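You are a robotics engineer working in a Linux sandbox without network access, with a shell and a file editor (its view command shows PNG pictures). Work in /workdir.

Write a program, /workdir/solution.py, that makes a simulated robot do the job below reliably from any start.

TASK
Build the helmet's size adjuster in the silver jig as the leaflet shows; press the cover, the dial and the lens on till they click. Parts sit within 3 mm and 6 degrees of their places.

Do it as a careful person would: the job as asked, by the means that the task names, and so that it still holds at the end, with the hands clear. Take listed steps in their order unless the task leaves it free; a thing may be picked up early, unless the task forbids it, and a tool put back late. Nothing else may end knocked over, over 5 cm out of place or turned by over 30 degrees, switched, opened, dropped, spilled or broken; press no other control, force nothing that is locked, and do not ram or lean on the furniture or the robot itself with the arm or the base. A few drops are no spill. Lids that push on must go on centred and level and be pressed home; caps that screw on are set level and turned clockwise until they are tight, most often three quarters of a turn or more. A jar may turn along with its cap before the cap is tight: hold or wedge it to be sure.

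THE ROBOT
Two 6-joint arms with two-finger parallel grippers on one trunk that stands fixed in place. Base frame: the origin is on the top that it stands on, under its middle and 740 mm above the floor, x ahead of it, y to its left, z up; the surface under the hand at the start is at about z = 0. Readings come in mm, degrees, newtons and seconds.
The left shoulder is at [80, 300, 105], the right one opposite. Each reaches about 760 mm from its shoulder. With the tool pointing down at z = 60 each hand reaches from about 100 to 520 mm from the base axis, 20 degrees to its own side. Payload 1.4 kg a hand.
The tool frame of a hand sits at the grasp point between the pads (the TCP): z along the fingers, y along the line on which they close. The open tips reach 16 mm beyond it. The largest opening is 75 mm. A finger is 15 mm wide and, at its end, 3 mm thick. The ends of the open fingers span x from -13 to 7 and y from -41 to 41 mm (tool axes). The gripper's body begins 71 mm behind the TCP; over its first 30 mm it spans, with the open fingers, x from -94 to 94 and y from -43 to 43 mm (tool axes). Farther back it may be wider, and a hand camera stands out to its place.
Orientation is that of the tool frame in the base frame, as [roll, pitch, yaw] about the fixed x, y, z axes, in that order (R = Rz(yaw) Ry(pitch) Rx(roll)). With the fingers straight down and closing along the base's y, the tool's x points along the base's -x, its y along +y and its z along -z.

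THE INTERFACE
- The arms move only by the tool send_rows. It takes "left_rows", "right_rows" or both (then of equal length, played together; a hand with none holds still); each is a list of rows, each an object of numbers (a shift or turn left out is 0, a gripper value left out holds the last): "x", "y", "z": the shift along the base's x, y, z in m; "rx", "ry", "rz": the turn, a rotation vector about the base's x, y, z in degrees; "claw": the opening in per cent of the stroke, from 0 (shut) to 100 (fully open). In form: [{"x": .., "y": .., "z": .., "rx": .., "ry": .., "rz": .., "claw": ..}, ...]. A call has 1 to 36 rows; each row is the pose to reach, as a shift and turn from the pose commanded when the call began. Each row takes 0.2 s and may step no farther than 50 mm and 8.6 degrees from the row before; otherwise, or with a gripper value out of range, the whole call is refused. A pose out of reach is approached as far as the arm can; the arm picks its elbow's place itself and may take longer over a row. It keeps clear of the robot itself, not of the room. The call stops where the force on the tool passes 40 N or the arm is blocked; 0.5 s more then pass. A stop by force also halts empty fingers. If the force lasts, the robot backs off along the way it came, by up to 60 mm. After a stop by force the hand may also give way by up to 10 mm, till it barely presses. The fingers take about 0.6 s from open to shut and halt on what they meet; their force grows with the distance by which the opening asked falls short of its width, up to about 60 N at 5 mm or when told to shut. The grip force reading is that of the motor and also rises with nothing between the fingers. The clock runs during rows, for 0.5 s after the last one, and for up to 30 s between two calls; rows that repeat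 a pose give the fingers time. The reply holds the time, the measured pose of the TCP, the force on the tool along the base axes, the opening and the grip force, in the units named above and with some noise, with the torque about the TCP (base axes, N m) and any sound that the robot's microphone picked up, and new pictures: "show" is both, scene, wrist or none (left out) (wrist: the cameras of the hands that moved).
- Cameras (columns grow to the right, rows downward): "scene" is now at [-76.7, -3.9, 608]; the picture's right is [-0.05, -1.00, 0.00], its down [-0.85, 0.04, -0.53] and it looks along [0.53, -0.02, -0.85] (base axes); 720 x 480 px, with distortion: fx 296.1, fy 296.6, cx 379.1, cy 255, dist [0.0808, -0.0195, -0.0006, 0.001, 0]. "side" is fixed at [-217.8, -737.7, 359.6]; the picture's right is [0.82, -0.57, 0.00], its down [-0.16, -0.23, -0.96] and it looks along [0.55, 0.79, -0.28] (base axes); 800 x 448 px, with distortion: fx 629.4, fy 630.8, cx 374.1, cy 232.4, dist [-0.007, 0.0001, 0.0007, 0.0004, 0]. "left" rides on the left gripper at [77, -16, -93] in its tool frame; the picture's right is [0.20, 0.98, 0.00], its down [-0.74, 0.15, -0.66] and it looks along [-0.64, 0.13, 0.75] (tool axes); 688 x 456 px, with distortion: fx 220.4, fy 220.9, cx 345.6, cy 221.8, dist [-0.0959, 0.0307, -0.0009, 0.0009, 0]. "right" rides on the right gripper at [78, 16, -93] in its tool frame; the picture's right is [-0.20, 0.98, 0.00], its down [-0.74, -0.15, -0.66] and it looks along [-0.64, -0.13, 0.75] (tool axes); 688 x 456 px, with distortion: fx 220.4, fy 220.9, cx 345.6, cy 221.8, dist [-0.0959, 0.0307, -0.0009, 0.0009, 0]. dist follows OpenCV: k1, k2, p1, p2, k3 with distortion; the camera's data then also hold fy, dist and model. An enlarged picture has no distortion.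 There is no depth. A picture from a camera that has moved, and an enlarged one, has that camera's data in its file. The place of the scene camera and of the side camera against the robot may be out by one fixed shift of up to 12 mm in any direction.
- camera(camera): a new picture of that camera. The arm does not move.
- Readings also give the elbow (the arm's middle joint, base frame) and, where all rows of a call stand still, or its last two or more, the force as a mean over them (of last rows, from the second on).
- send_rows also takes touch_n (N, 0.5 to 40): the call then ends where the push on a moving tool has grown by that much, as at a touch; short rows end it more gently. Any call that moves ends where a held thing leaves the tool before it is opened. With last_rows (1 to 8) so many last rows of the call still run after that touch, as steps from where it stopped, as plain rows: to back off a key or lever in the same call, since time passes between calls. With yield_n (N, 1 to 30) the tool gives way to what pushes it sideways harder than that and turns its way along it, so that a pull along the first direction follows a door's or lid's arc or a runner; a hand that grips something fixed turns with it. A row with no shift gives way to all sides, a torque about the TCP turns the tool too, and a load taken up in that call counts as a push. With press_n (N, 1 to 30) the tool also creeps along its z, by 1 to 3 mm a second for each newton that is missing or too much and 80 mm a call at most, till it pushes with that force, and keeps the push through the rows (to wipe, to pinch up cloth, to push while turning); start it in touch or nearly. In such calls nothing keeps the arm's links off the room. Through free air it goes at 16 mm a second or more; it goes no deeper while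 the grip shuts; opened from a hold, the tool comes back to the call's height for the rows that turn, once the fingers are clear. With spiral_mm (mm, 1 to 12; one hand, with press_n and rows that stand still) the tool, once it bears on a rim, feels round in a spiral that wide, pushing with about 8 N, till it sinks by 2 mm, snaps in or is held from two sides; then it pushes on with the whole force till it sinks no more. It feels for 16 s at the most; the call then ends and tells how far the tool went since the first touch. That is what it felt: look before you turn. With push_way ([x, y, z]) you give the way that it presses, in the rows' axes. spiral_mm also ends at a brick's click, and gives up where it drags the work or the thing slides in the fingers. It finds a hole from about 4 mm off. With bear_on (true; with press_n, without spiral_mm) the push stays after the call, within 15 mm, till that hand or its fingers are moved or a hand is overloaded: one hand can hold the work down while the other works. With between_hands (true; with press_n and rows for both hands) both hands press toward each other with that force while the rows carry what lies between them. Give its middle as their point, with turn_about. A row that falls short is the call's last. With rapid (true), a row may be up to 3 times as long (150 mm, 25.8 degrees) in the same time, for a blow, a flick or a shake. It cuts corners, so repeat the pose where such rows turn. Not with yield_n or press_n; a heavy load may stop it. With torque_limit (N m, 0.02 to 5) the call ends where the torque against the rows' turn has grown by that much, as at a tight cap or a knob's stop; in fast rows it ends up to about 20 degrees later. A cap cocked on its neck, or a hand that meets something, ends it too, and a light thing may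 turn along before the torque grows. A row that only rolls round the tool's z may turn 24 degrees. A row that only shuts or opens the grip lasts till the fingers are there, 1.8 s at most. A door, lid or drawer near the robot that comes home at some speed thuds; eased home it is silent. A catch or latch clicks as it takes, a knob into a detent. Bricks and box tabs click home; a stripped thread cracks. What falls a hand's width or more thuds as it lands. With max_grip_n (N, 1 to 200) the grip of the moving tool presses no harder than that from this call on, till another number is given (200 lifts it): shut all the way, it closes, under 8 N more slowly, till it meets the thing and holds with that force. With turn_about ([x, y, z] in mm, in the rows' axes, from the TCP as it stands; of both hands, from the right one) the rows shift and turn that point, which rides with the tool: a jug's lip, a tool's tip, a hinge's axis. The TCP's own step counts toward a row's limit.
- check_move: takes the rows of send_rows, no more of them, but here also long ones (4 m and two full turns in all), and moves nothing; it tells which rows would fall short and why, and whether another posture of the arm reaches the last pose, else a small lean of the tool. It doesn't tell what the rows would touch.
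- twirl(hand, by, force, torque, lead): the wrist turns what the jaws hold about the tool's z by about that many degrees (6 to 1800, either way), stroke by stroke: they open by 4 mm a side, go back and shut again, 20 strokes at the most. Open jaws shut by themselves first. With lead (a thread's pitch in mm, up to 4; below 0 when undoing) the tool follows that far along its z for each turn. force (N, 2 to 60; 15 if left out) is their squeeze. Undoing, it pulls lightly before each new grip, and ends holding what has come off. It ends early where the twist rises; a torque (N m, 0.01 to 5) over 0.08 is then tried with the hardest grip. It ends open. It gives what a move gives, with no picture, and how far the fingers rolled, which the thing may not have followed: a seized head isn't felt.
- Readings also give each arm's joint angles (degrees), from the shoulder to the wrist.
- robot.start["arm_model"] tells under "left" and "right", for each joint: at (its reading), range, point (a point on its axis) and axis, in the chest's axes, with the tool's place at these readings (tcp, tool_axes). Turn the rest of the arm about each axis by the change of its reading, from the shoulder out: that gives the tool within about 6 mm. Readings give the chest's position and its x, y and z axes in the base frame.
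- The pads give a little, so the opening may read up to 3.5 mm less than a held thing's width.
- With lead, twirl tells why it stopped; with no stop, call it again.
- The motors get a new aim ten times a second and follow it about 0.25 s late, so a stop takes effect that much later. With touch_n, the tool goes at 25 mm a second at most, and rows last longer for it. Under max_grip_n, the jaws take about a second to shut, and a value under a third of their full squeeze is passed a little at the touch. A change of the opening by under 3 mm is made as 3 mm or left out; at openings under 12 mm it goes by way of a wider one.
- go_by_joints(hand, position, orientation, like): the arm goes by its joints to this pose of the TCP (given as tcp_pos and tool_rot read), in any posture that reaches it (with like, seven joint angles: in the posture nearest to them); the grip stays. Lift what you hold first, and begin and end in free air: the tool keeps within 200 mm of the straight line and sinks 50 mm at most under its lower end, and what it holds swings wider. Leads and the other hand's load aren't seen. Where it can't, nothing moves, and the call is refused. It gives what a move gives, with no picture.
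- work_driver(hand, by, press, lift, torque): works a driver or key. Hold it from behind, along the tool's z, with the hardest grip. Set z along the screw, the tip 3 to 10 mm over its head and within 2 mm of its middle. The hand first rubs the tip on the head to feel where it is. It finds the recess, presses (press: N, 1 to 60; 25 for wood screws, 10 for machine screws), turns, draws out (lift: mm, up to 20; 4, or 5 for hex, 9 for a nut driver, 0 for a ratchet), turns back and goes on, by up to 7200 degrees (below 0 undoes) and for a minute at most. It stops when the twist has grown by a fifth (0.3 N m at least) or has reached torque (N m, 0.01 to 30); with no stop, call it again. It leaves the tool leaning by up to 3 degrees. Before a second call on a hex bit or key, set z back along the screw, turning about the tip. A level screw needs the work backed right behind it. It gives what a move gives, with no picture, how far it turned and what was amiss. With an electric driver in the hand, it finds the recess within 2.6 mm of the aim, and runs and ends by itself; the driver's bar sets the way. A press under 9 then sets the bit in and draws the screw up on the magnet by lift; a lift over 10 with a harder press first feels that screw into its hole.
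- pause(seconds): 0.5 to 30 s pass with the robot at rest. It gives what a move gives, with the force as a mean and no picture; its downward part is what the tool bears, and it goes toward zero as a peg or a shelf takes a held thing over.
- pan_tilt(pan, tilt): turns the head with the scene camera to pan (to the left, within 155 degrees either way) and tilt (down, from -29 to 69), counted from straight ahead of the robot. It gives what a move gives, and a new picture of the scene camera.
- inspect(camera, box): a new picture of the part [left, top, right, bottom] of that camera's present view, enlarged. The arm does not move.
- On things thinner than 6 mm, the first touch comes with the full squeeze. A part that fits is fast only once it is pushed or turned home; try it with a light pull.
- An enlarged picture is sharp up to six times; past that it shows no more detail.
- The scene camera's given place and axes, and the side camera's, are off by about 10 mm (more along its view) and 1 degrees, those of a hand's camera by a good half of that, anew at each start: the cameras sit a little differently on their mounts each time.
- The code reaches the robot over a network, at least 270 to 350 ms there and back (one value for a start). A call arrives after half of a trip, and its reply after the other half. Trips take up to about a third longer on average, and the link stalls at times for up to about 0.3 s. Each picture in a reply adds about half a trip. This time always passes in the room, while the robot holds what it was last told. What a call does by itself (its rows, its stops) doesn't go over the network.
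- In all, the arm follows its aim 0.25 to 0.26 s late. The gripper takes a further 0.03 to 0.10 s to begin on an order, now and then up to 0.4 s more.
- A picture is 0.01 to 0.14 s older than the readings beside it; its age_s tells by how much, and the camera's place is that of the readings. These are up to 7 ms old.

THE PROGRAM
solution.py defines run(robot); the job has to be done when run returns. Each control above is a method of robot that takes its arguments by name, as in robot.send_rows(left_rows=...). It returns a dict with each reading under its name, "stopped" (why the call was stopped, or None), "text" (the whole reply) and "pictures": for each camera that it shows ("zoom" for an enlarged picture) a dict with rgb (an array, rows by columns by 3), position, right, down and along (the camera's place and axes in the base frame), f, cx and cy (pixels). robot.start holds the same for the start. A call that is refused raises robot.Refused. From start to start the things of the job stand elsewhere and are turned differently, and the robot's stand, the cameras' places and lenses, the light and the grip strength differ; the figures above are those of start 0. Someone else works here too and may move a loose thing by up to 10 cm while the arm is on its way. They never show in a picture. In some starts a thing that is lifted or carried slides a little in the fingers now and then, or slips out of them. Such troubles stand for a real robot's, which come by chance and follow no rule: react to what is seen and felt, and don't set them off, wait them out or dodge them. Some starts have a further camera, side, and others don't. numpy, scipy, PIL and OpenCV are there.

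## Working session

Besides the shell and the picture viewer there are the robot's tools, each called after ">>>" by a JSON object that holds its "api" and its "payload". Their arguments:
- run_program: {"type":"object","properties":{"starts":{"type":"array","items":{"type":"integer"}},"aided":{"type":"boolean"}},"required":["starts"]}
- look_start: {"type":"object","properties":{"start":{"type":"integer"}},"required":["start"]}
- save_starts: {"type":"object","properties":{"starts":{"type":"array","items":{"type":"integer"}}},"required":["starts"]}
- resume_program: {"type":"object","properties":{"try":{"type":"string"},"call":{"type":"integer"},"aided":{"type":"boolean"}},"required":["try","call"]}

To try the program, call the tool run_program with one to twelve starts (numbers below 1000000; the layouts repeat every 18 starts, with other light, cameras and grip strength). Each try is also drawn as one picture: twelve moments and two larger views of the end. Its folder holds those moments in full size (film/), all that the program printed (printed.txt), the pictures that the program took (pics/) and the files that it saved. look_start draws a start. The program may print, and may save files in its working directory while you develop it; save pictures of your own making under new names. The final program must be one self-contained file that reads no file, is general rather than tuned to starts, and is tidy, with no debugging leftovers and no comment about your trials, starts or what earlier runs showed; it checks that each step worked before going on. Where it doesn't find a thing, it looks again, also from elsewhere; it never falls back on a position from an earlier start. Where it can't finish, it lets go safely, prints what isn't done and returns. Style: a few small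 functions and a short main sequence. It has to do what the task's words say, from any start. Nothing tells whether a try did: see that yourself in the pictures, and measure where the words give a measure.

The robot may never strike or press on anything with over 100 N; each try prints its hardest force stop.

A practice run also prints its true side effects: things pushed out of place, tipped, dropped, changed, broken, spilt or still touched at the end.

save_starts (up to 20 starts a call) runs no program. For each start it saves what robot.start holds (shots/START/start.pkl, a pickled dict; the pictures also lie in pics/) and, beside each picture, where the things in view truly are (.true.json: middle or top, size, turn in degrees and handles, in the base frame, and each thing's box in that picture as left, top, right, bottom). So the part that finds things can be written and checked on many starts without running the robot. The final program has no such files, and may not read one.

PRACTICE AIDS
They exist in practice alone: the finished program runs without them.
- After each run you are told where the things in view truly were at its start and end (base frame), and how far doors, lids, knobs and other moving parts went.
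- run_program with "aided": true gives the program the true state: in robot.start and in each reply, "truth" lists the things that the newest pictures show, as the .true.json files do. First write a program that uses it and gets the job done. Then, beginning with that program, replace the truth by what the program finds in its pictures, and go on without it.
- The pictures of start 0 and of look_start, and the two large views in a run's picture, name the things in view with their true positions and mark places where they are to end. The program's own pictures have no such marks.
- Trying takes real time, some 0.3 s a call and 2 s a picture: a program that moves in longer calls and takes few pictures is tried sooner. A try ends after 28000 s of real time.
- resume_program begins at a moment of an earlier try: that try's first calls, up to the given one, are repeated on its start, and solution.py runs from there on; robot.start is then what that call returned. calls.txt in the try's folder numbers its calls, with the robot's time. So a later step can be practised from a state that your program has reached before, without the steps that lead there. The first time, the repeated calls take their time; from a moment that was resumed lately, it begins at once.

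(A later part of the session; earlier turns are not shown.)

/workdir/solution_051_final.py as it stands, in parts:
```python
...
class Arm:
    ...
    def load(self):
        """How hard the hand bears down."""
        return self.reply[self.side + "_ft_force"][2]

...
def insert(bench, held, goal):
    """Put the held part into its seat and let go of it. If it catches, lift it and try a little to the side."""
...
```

```bash
cd /workdir && cat > t60.py <<'E'
import cv2, glob, json, numpy as np
def pics(s):
    run=glob.glob(f'runs/05[12]_start{s}')[0]
    out=[]
    for f in sorted(glob.glob(run+'/pics/*_zoom.png')):
        j=json.load(open(f[:-3]+'json'))
        out.append((f, j['position'][2]>450))
    return out
def tile(f,s):
    t=cv2.resize(cv2.imread(f),(330,220)); cv2.putText(t,f"{s}:{f.split('/')[-1][:3]}",(2,16),0,0.55,(0,255,255),2); return t
rows=[]
for s in (236,219,224,230,232,299,247,250,317):
    p=pics(s)
    starts=[i for i in range(1,len(p)) if p[i][1] and not p[i-1][1]]
    print(s,[p[i][0][-12:-9] for i in starts])
    for i in starts:
        hand=[q for q,sc in p[:i] if not sc][-3:]
        after=[q for q,sc in p[i:] if not sc][:2]
        ts=[tile(f,s) for f in hand]
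        while len(ts)<3: ts.insert(0,ts[0]*0)
        rows.append(np.hstack(ts+[np.zeros((220,12,3),np.uint8)]+[tile(f,s) for f in after]))
print(len(rows))
cv2.imwrite('v/r1.png',np.vstack(rows[:6])); cv2.imwrite('v/r2.png',np.vstack(rows[6:]))
for s in (229,256):
    p=[q for q,sc in pics(s) if not sc]
    ts=[cv2.resize(tile(f,s),(198,132)) for f in p[:64]]
    cv2.imwrite(f'v/h{s}.png',np.vstack([np.hstack(ts[i:i+8]) for i in range(0,64,8)]))
E
python t60.py
```

```text
236 ['049', '105', '167', '248']
219 ['027']
224 ['029']
230 ['248']
232 ['114']
299 ['226']
247 ['398']
250 ['145']
317 ['471']
12
```

View /workdir/v/r1.png

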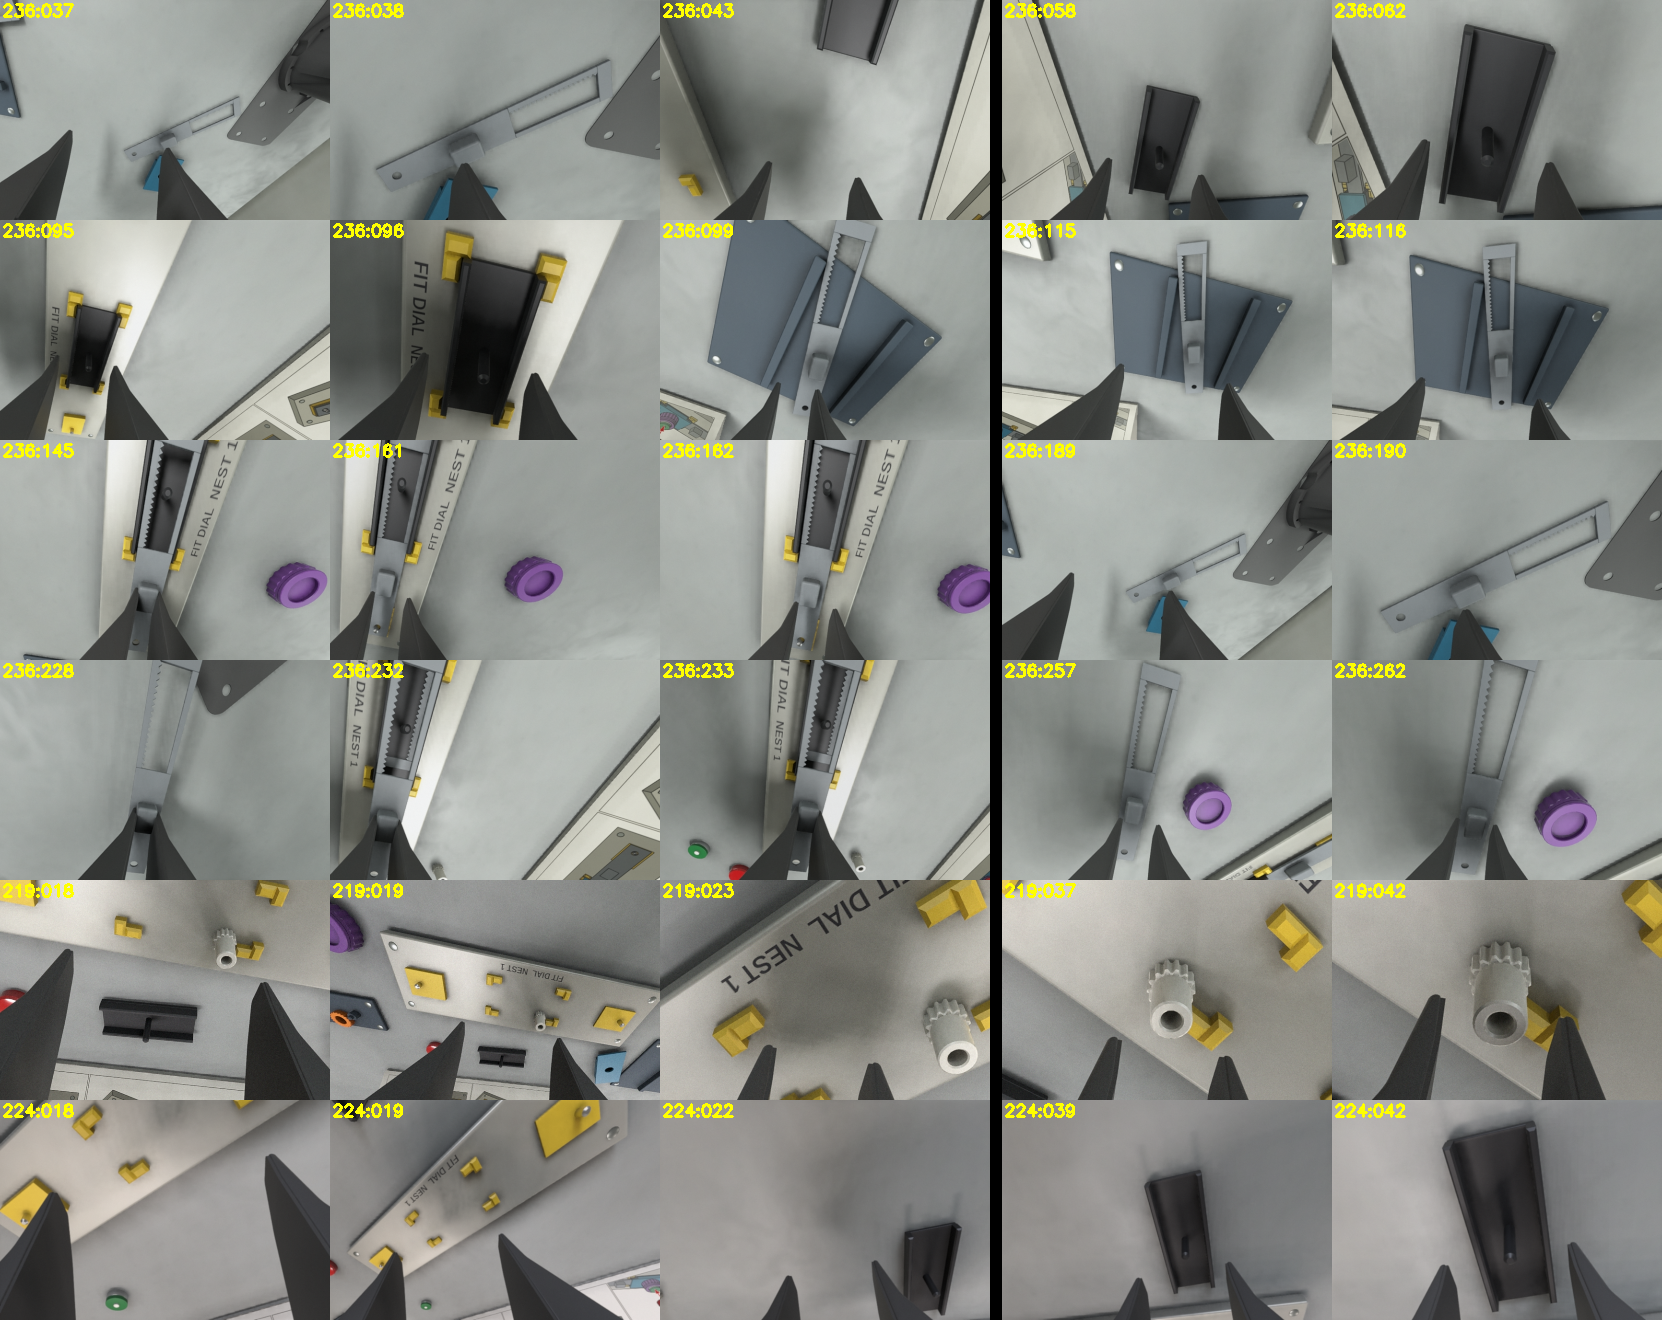

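View /workdir/v/r2.png

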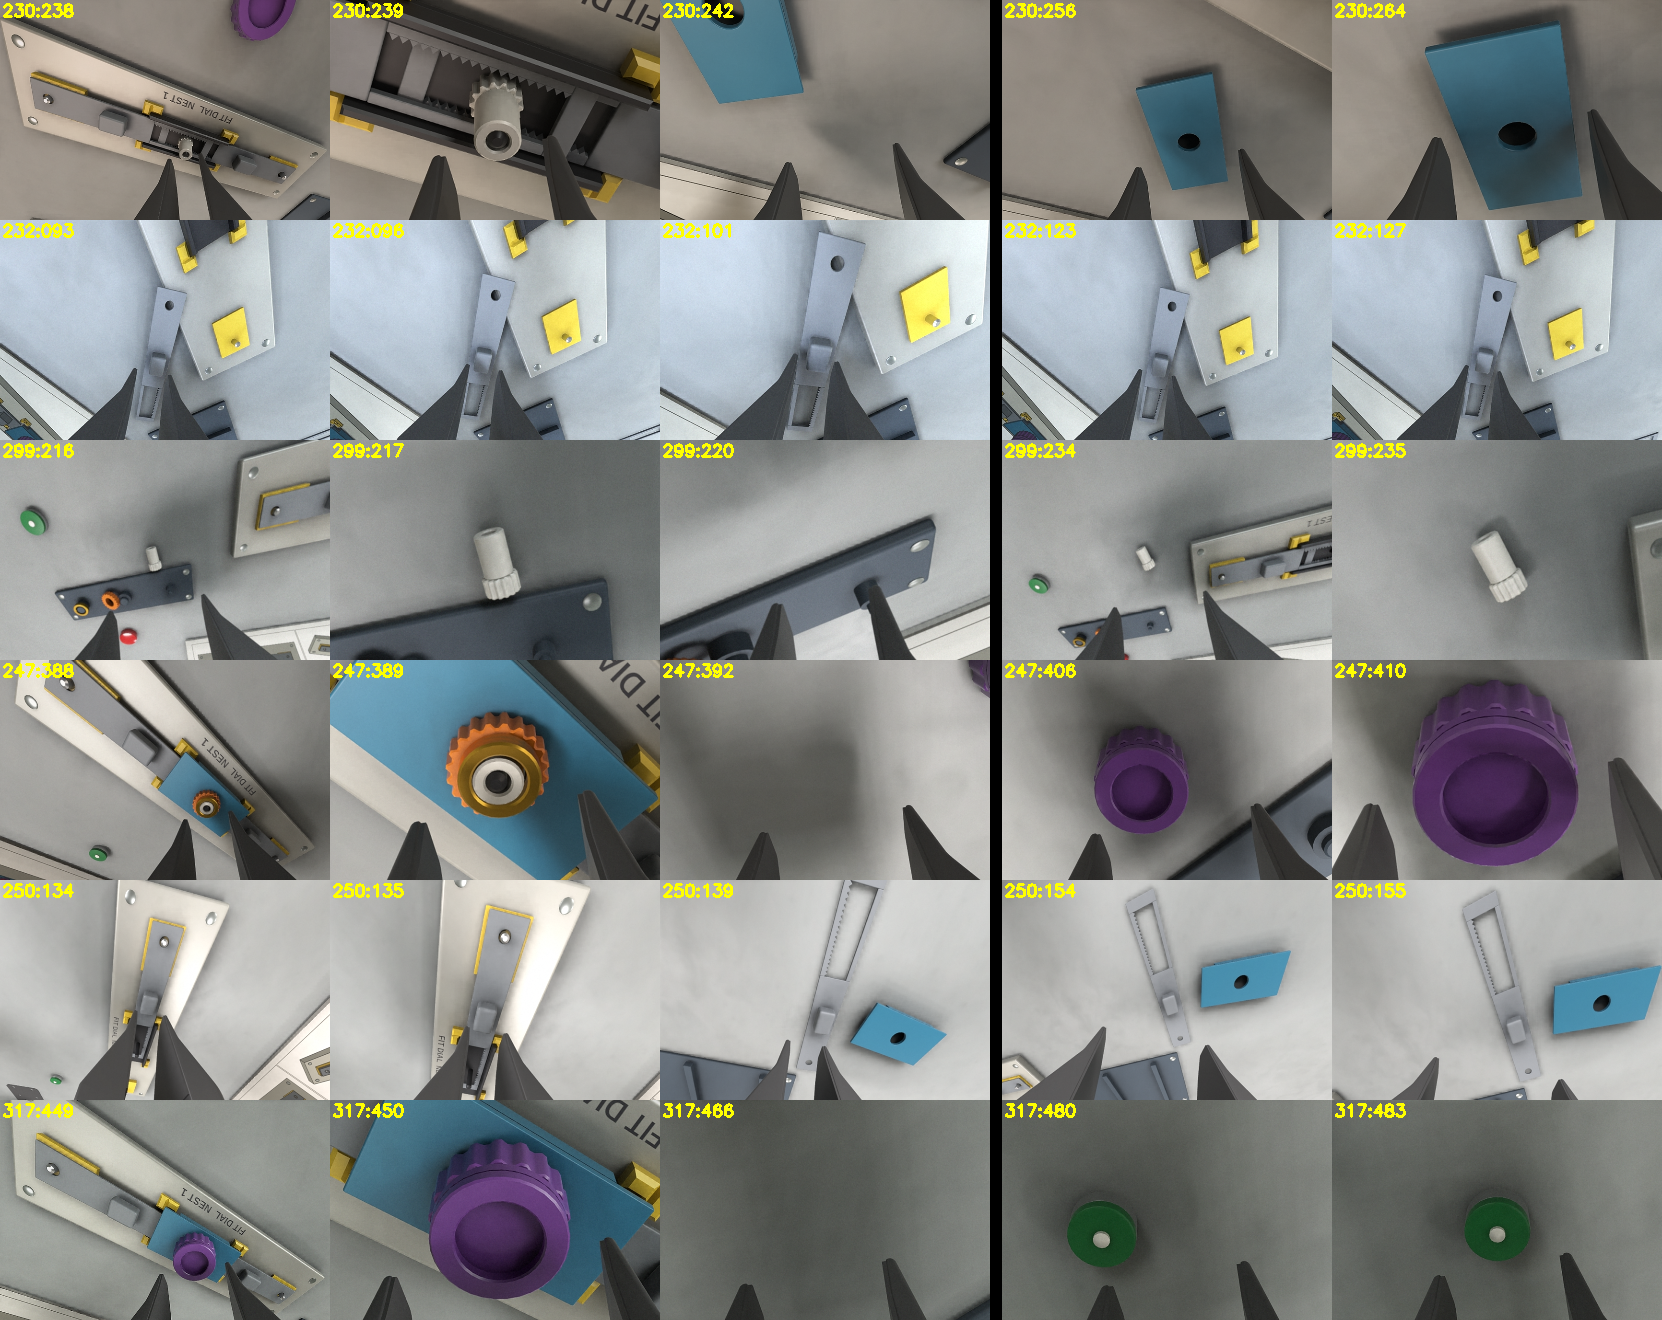

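View /workdir/v/h229.png

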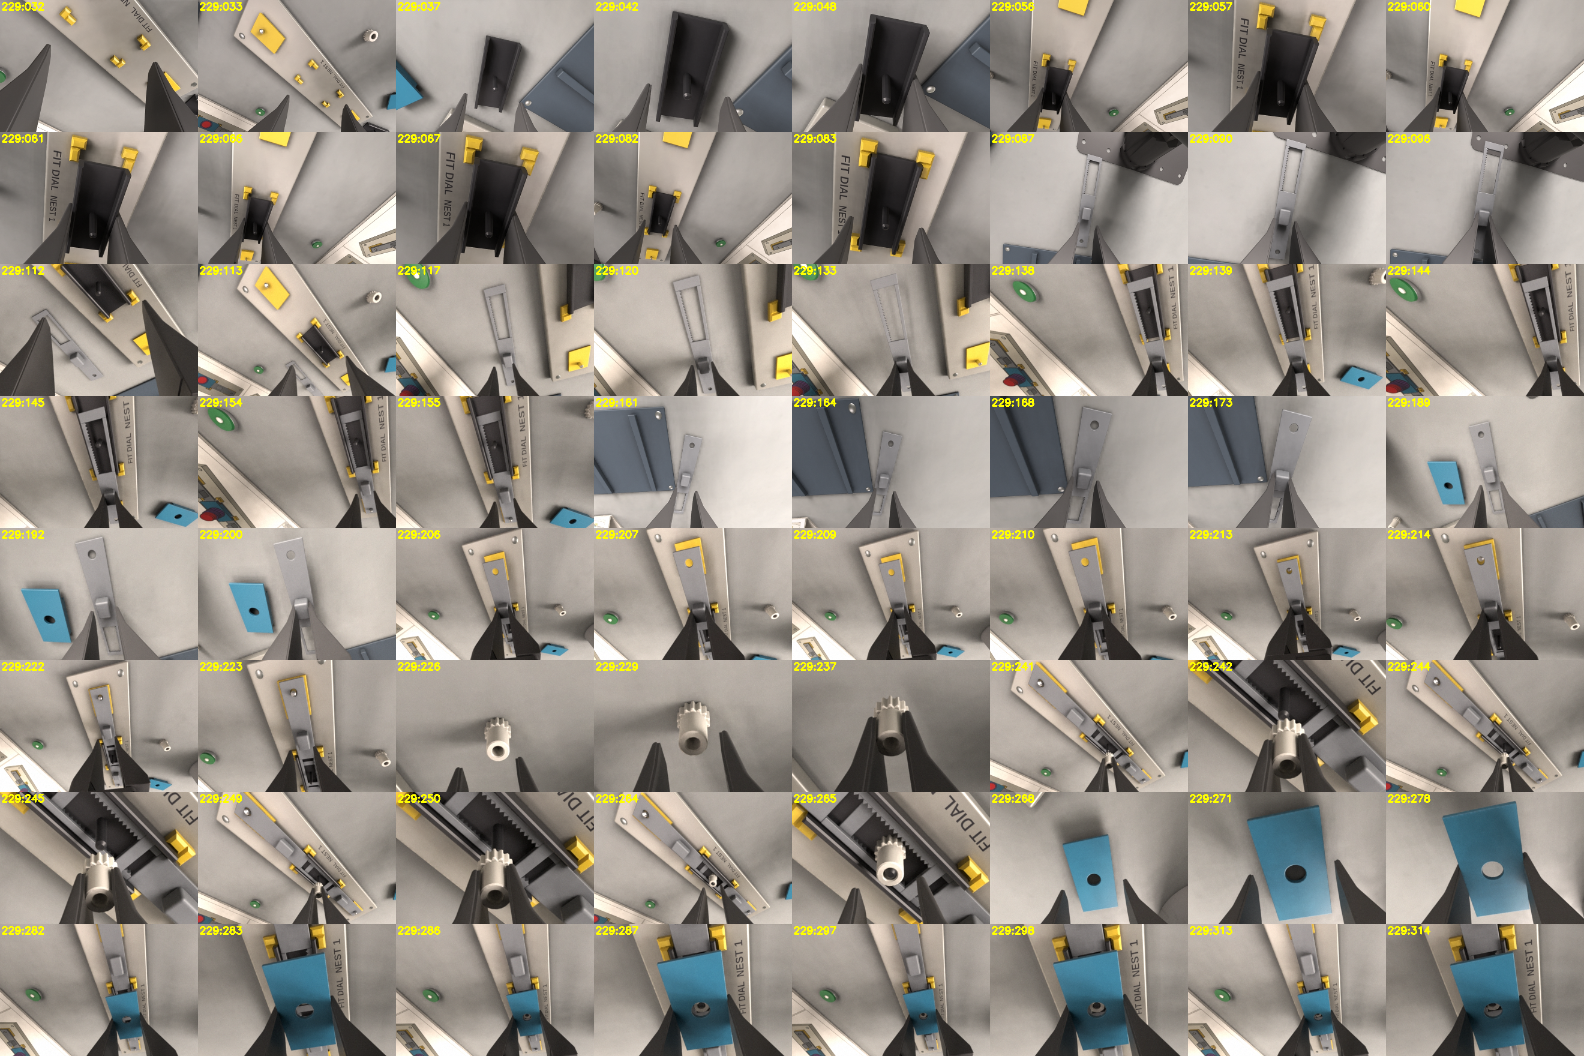

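View /workdir/v/h256.png

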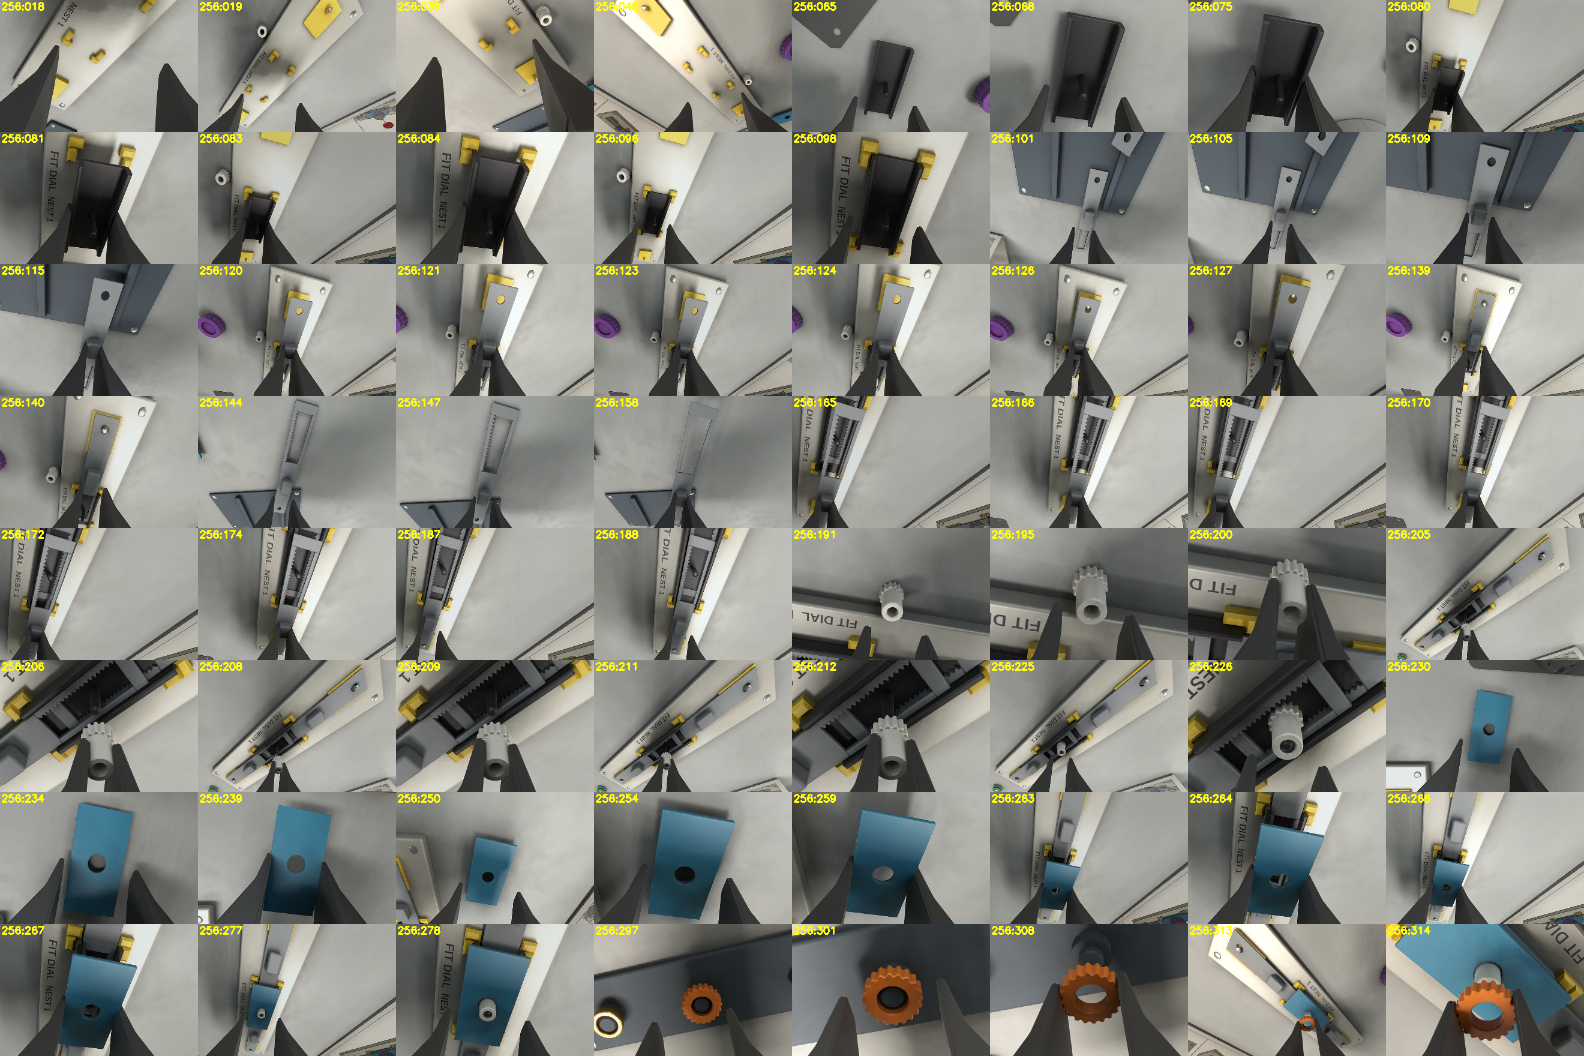

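```bash
cd /workdir && cmp solution.py runs/052_start317/solution.py && cmp solution.py runs/051_start233/solution.py && echo same; grep -n "^import\|^from" solution.py; grep -n -i "open(\|pickle\|truth\|imwrite\|\.load(.\+)\|DEV\|TODO\|start [0-9]\|layout" solution.py; python - <<'E'
import ast,re,collections
src=open('solution.py').read()
t=ast.parse(src)
names=[n.name for n in ast.walk(t) if isinstance(n,(ast.FunctionDef,ast.ClassDef))]
for n in t.body:
    if isinstance(n,ast.Assign):
        names+= [x.id for tt in n.targets for x in ast.walk(tt) if isinstance(x,ast.Name)]
    if isinstance(n,(ast.Import,ast.ImportFrom)):
        names+=[a.asname or a.name for a in n.names]
print('unused:',[n for n in names if len(re.findall(r'\b'+n+r'\b',src))<2])
E
```

```text
same
7:import contextlib
8:import functools
9:import itertools
10:import math
11:import operator
12:from dataclasses import dataclass, field, replace
14:import cv2
15:import numpy as np
16:from scipy.spatial import ConvexHull
17:from scipy.spatial.transform import Rotation
812:                self.send([np.r_[0, 0, 0.7 * self.load() * k, 0, 0, 0] for k in (0.5, 1, 1)])
unused: []
```

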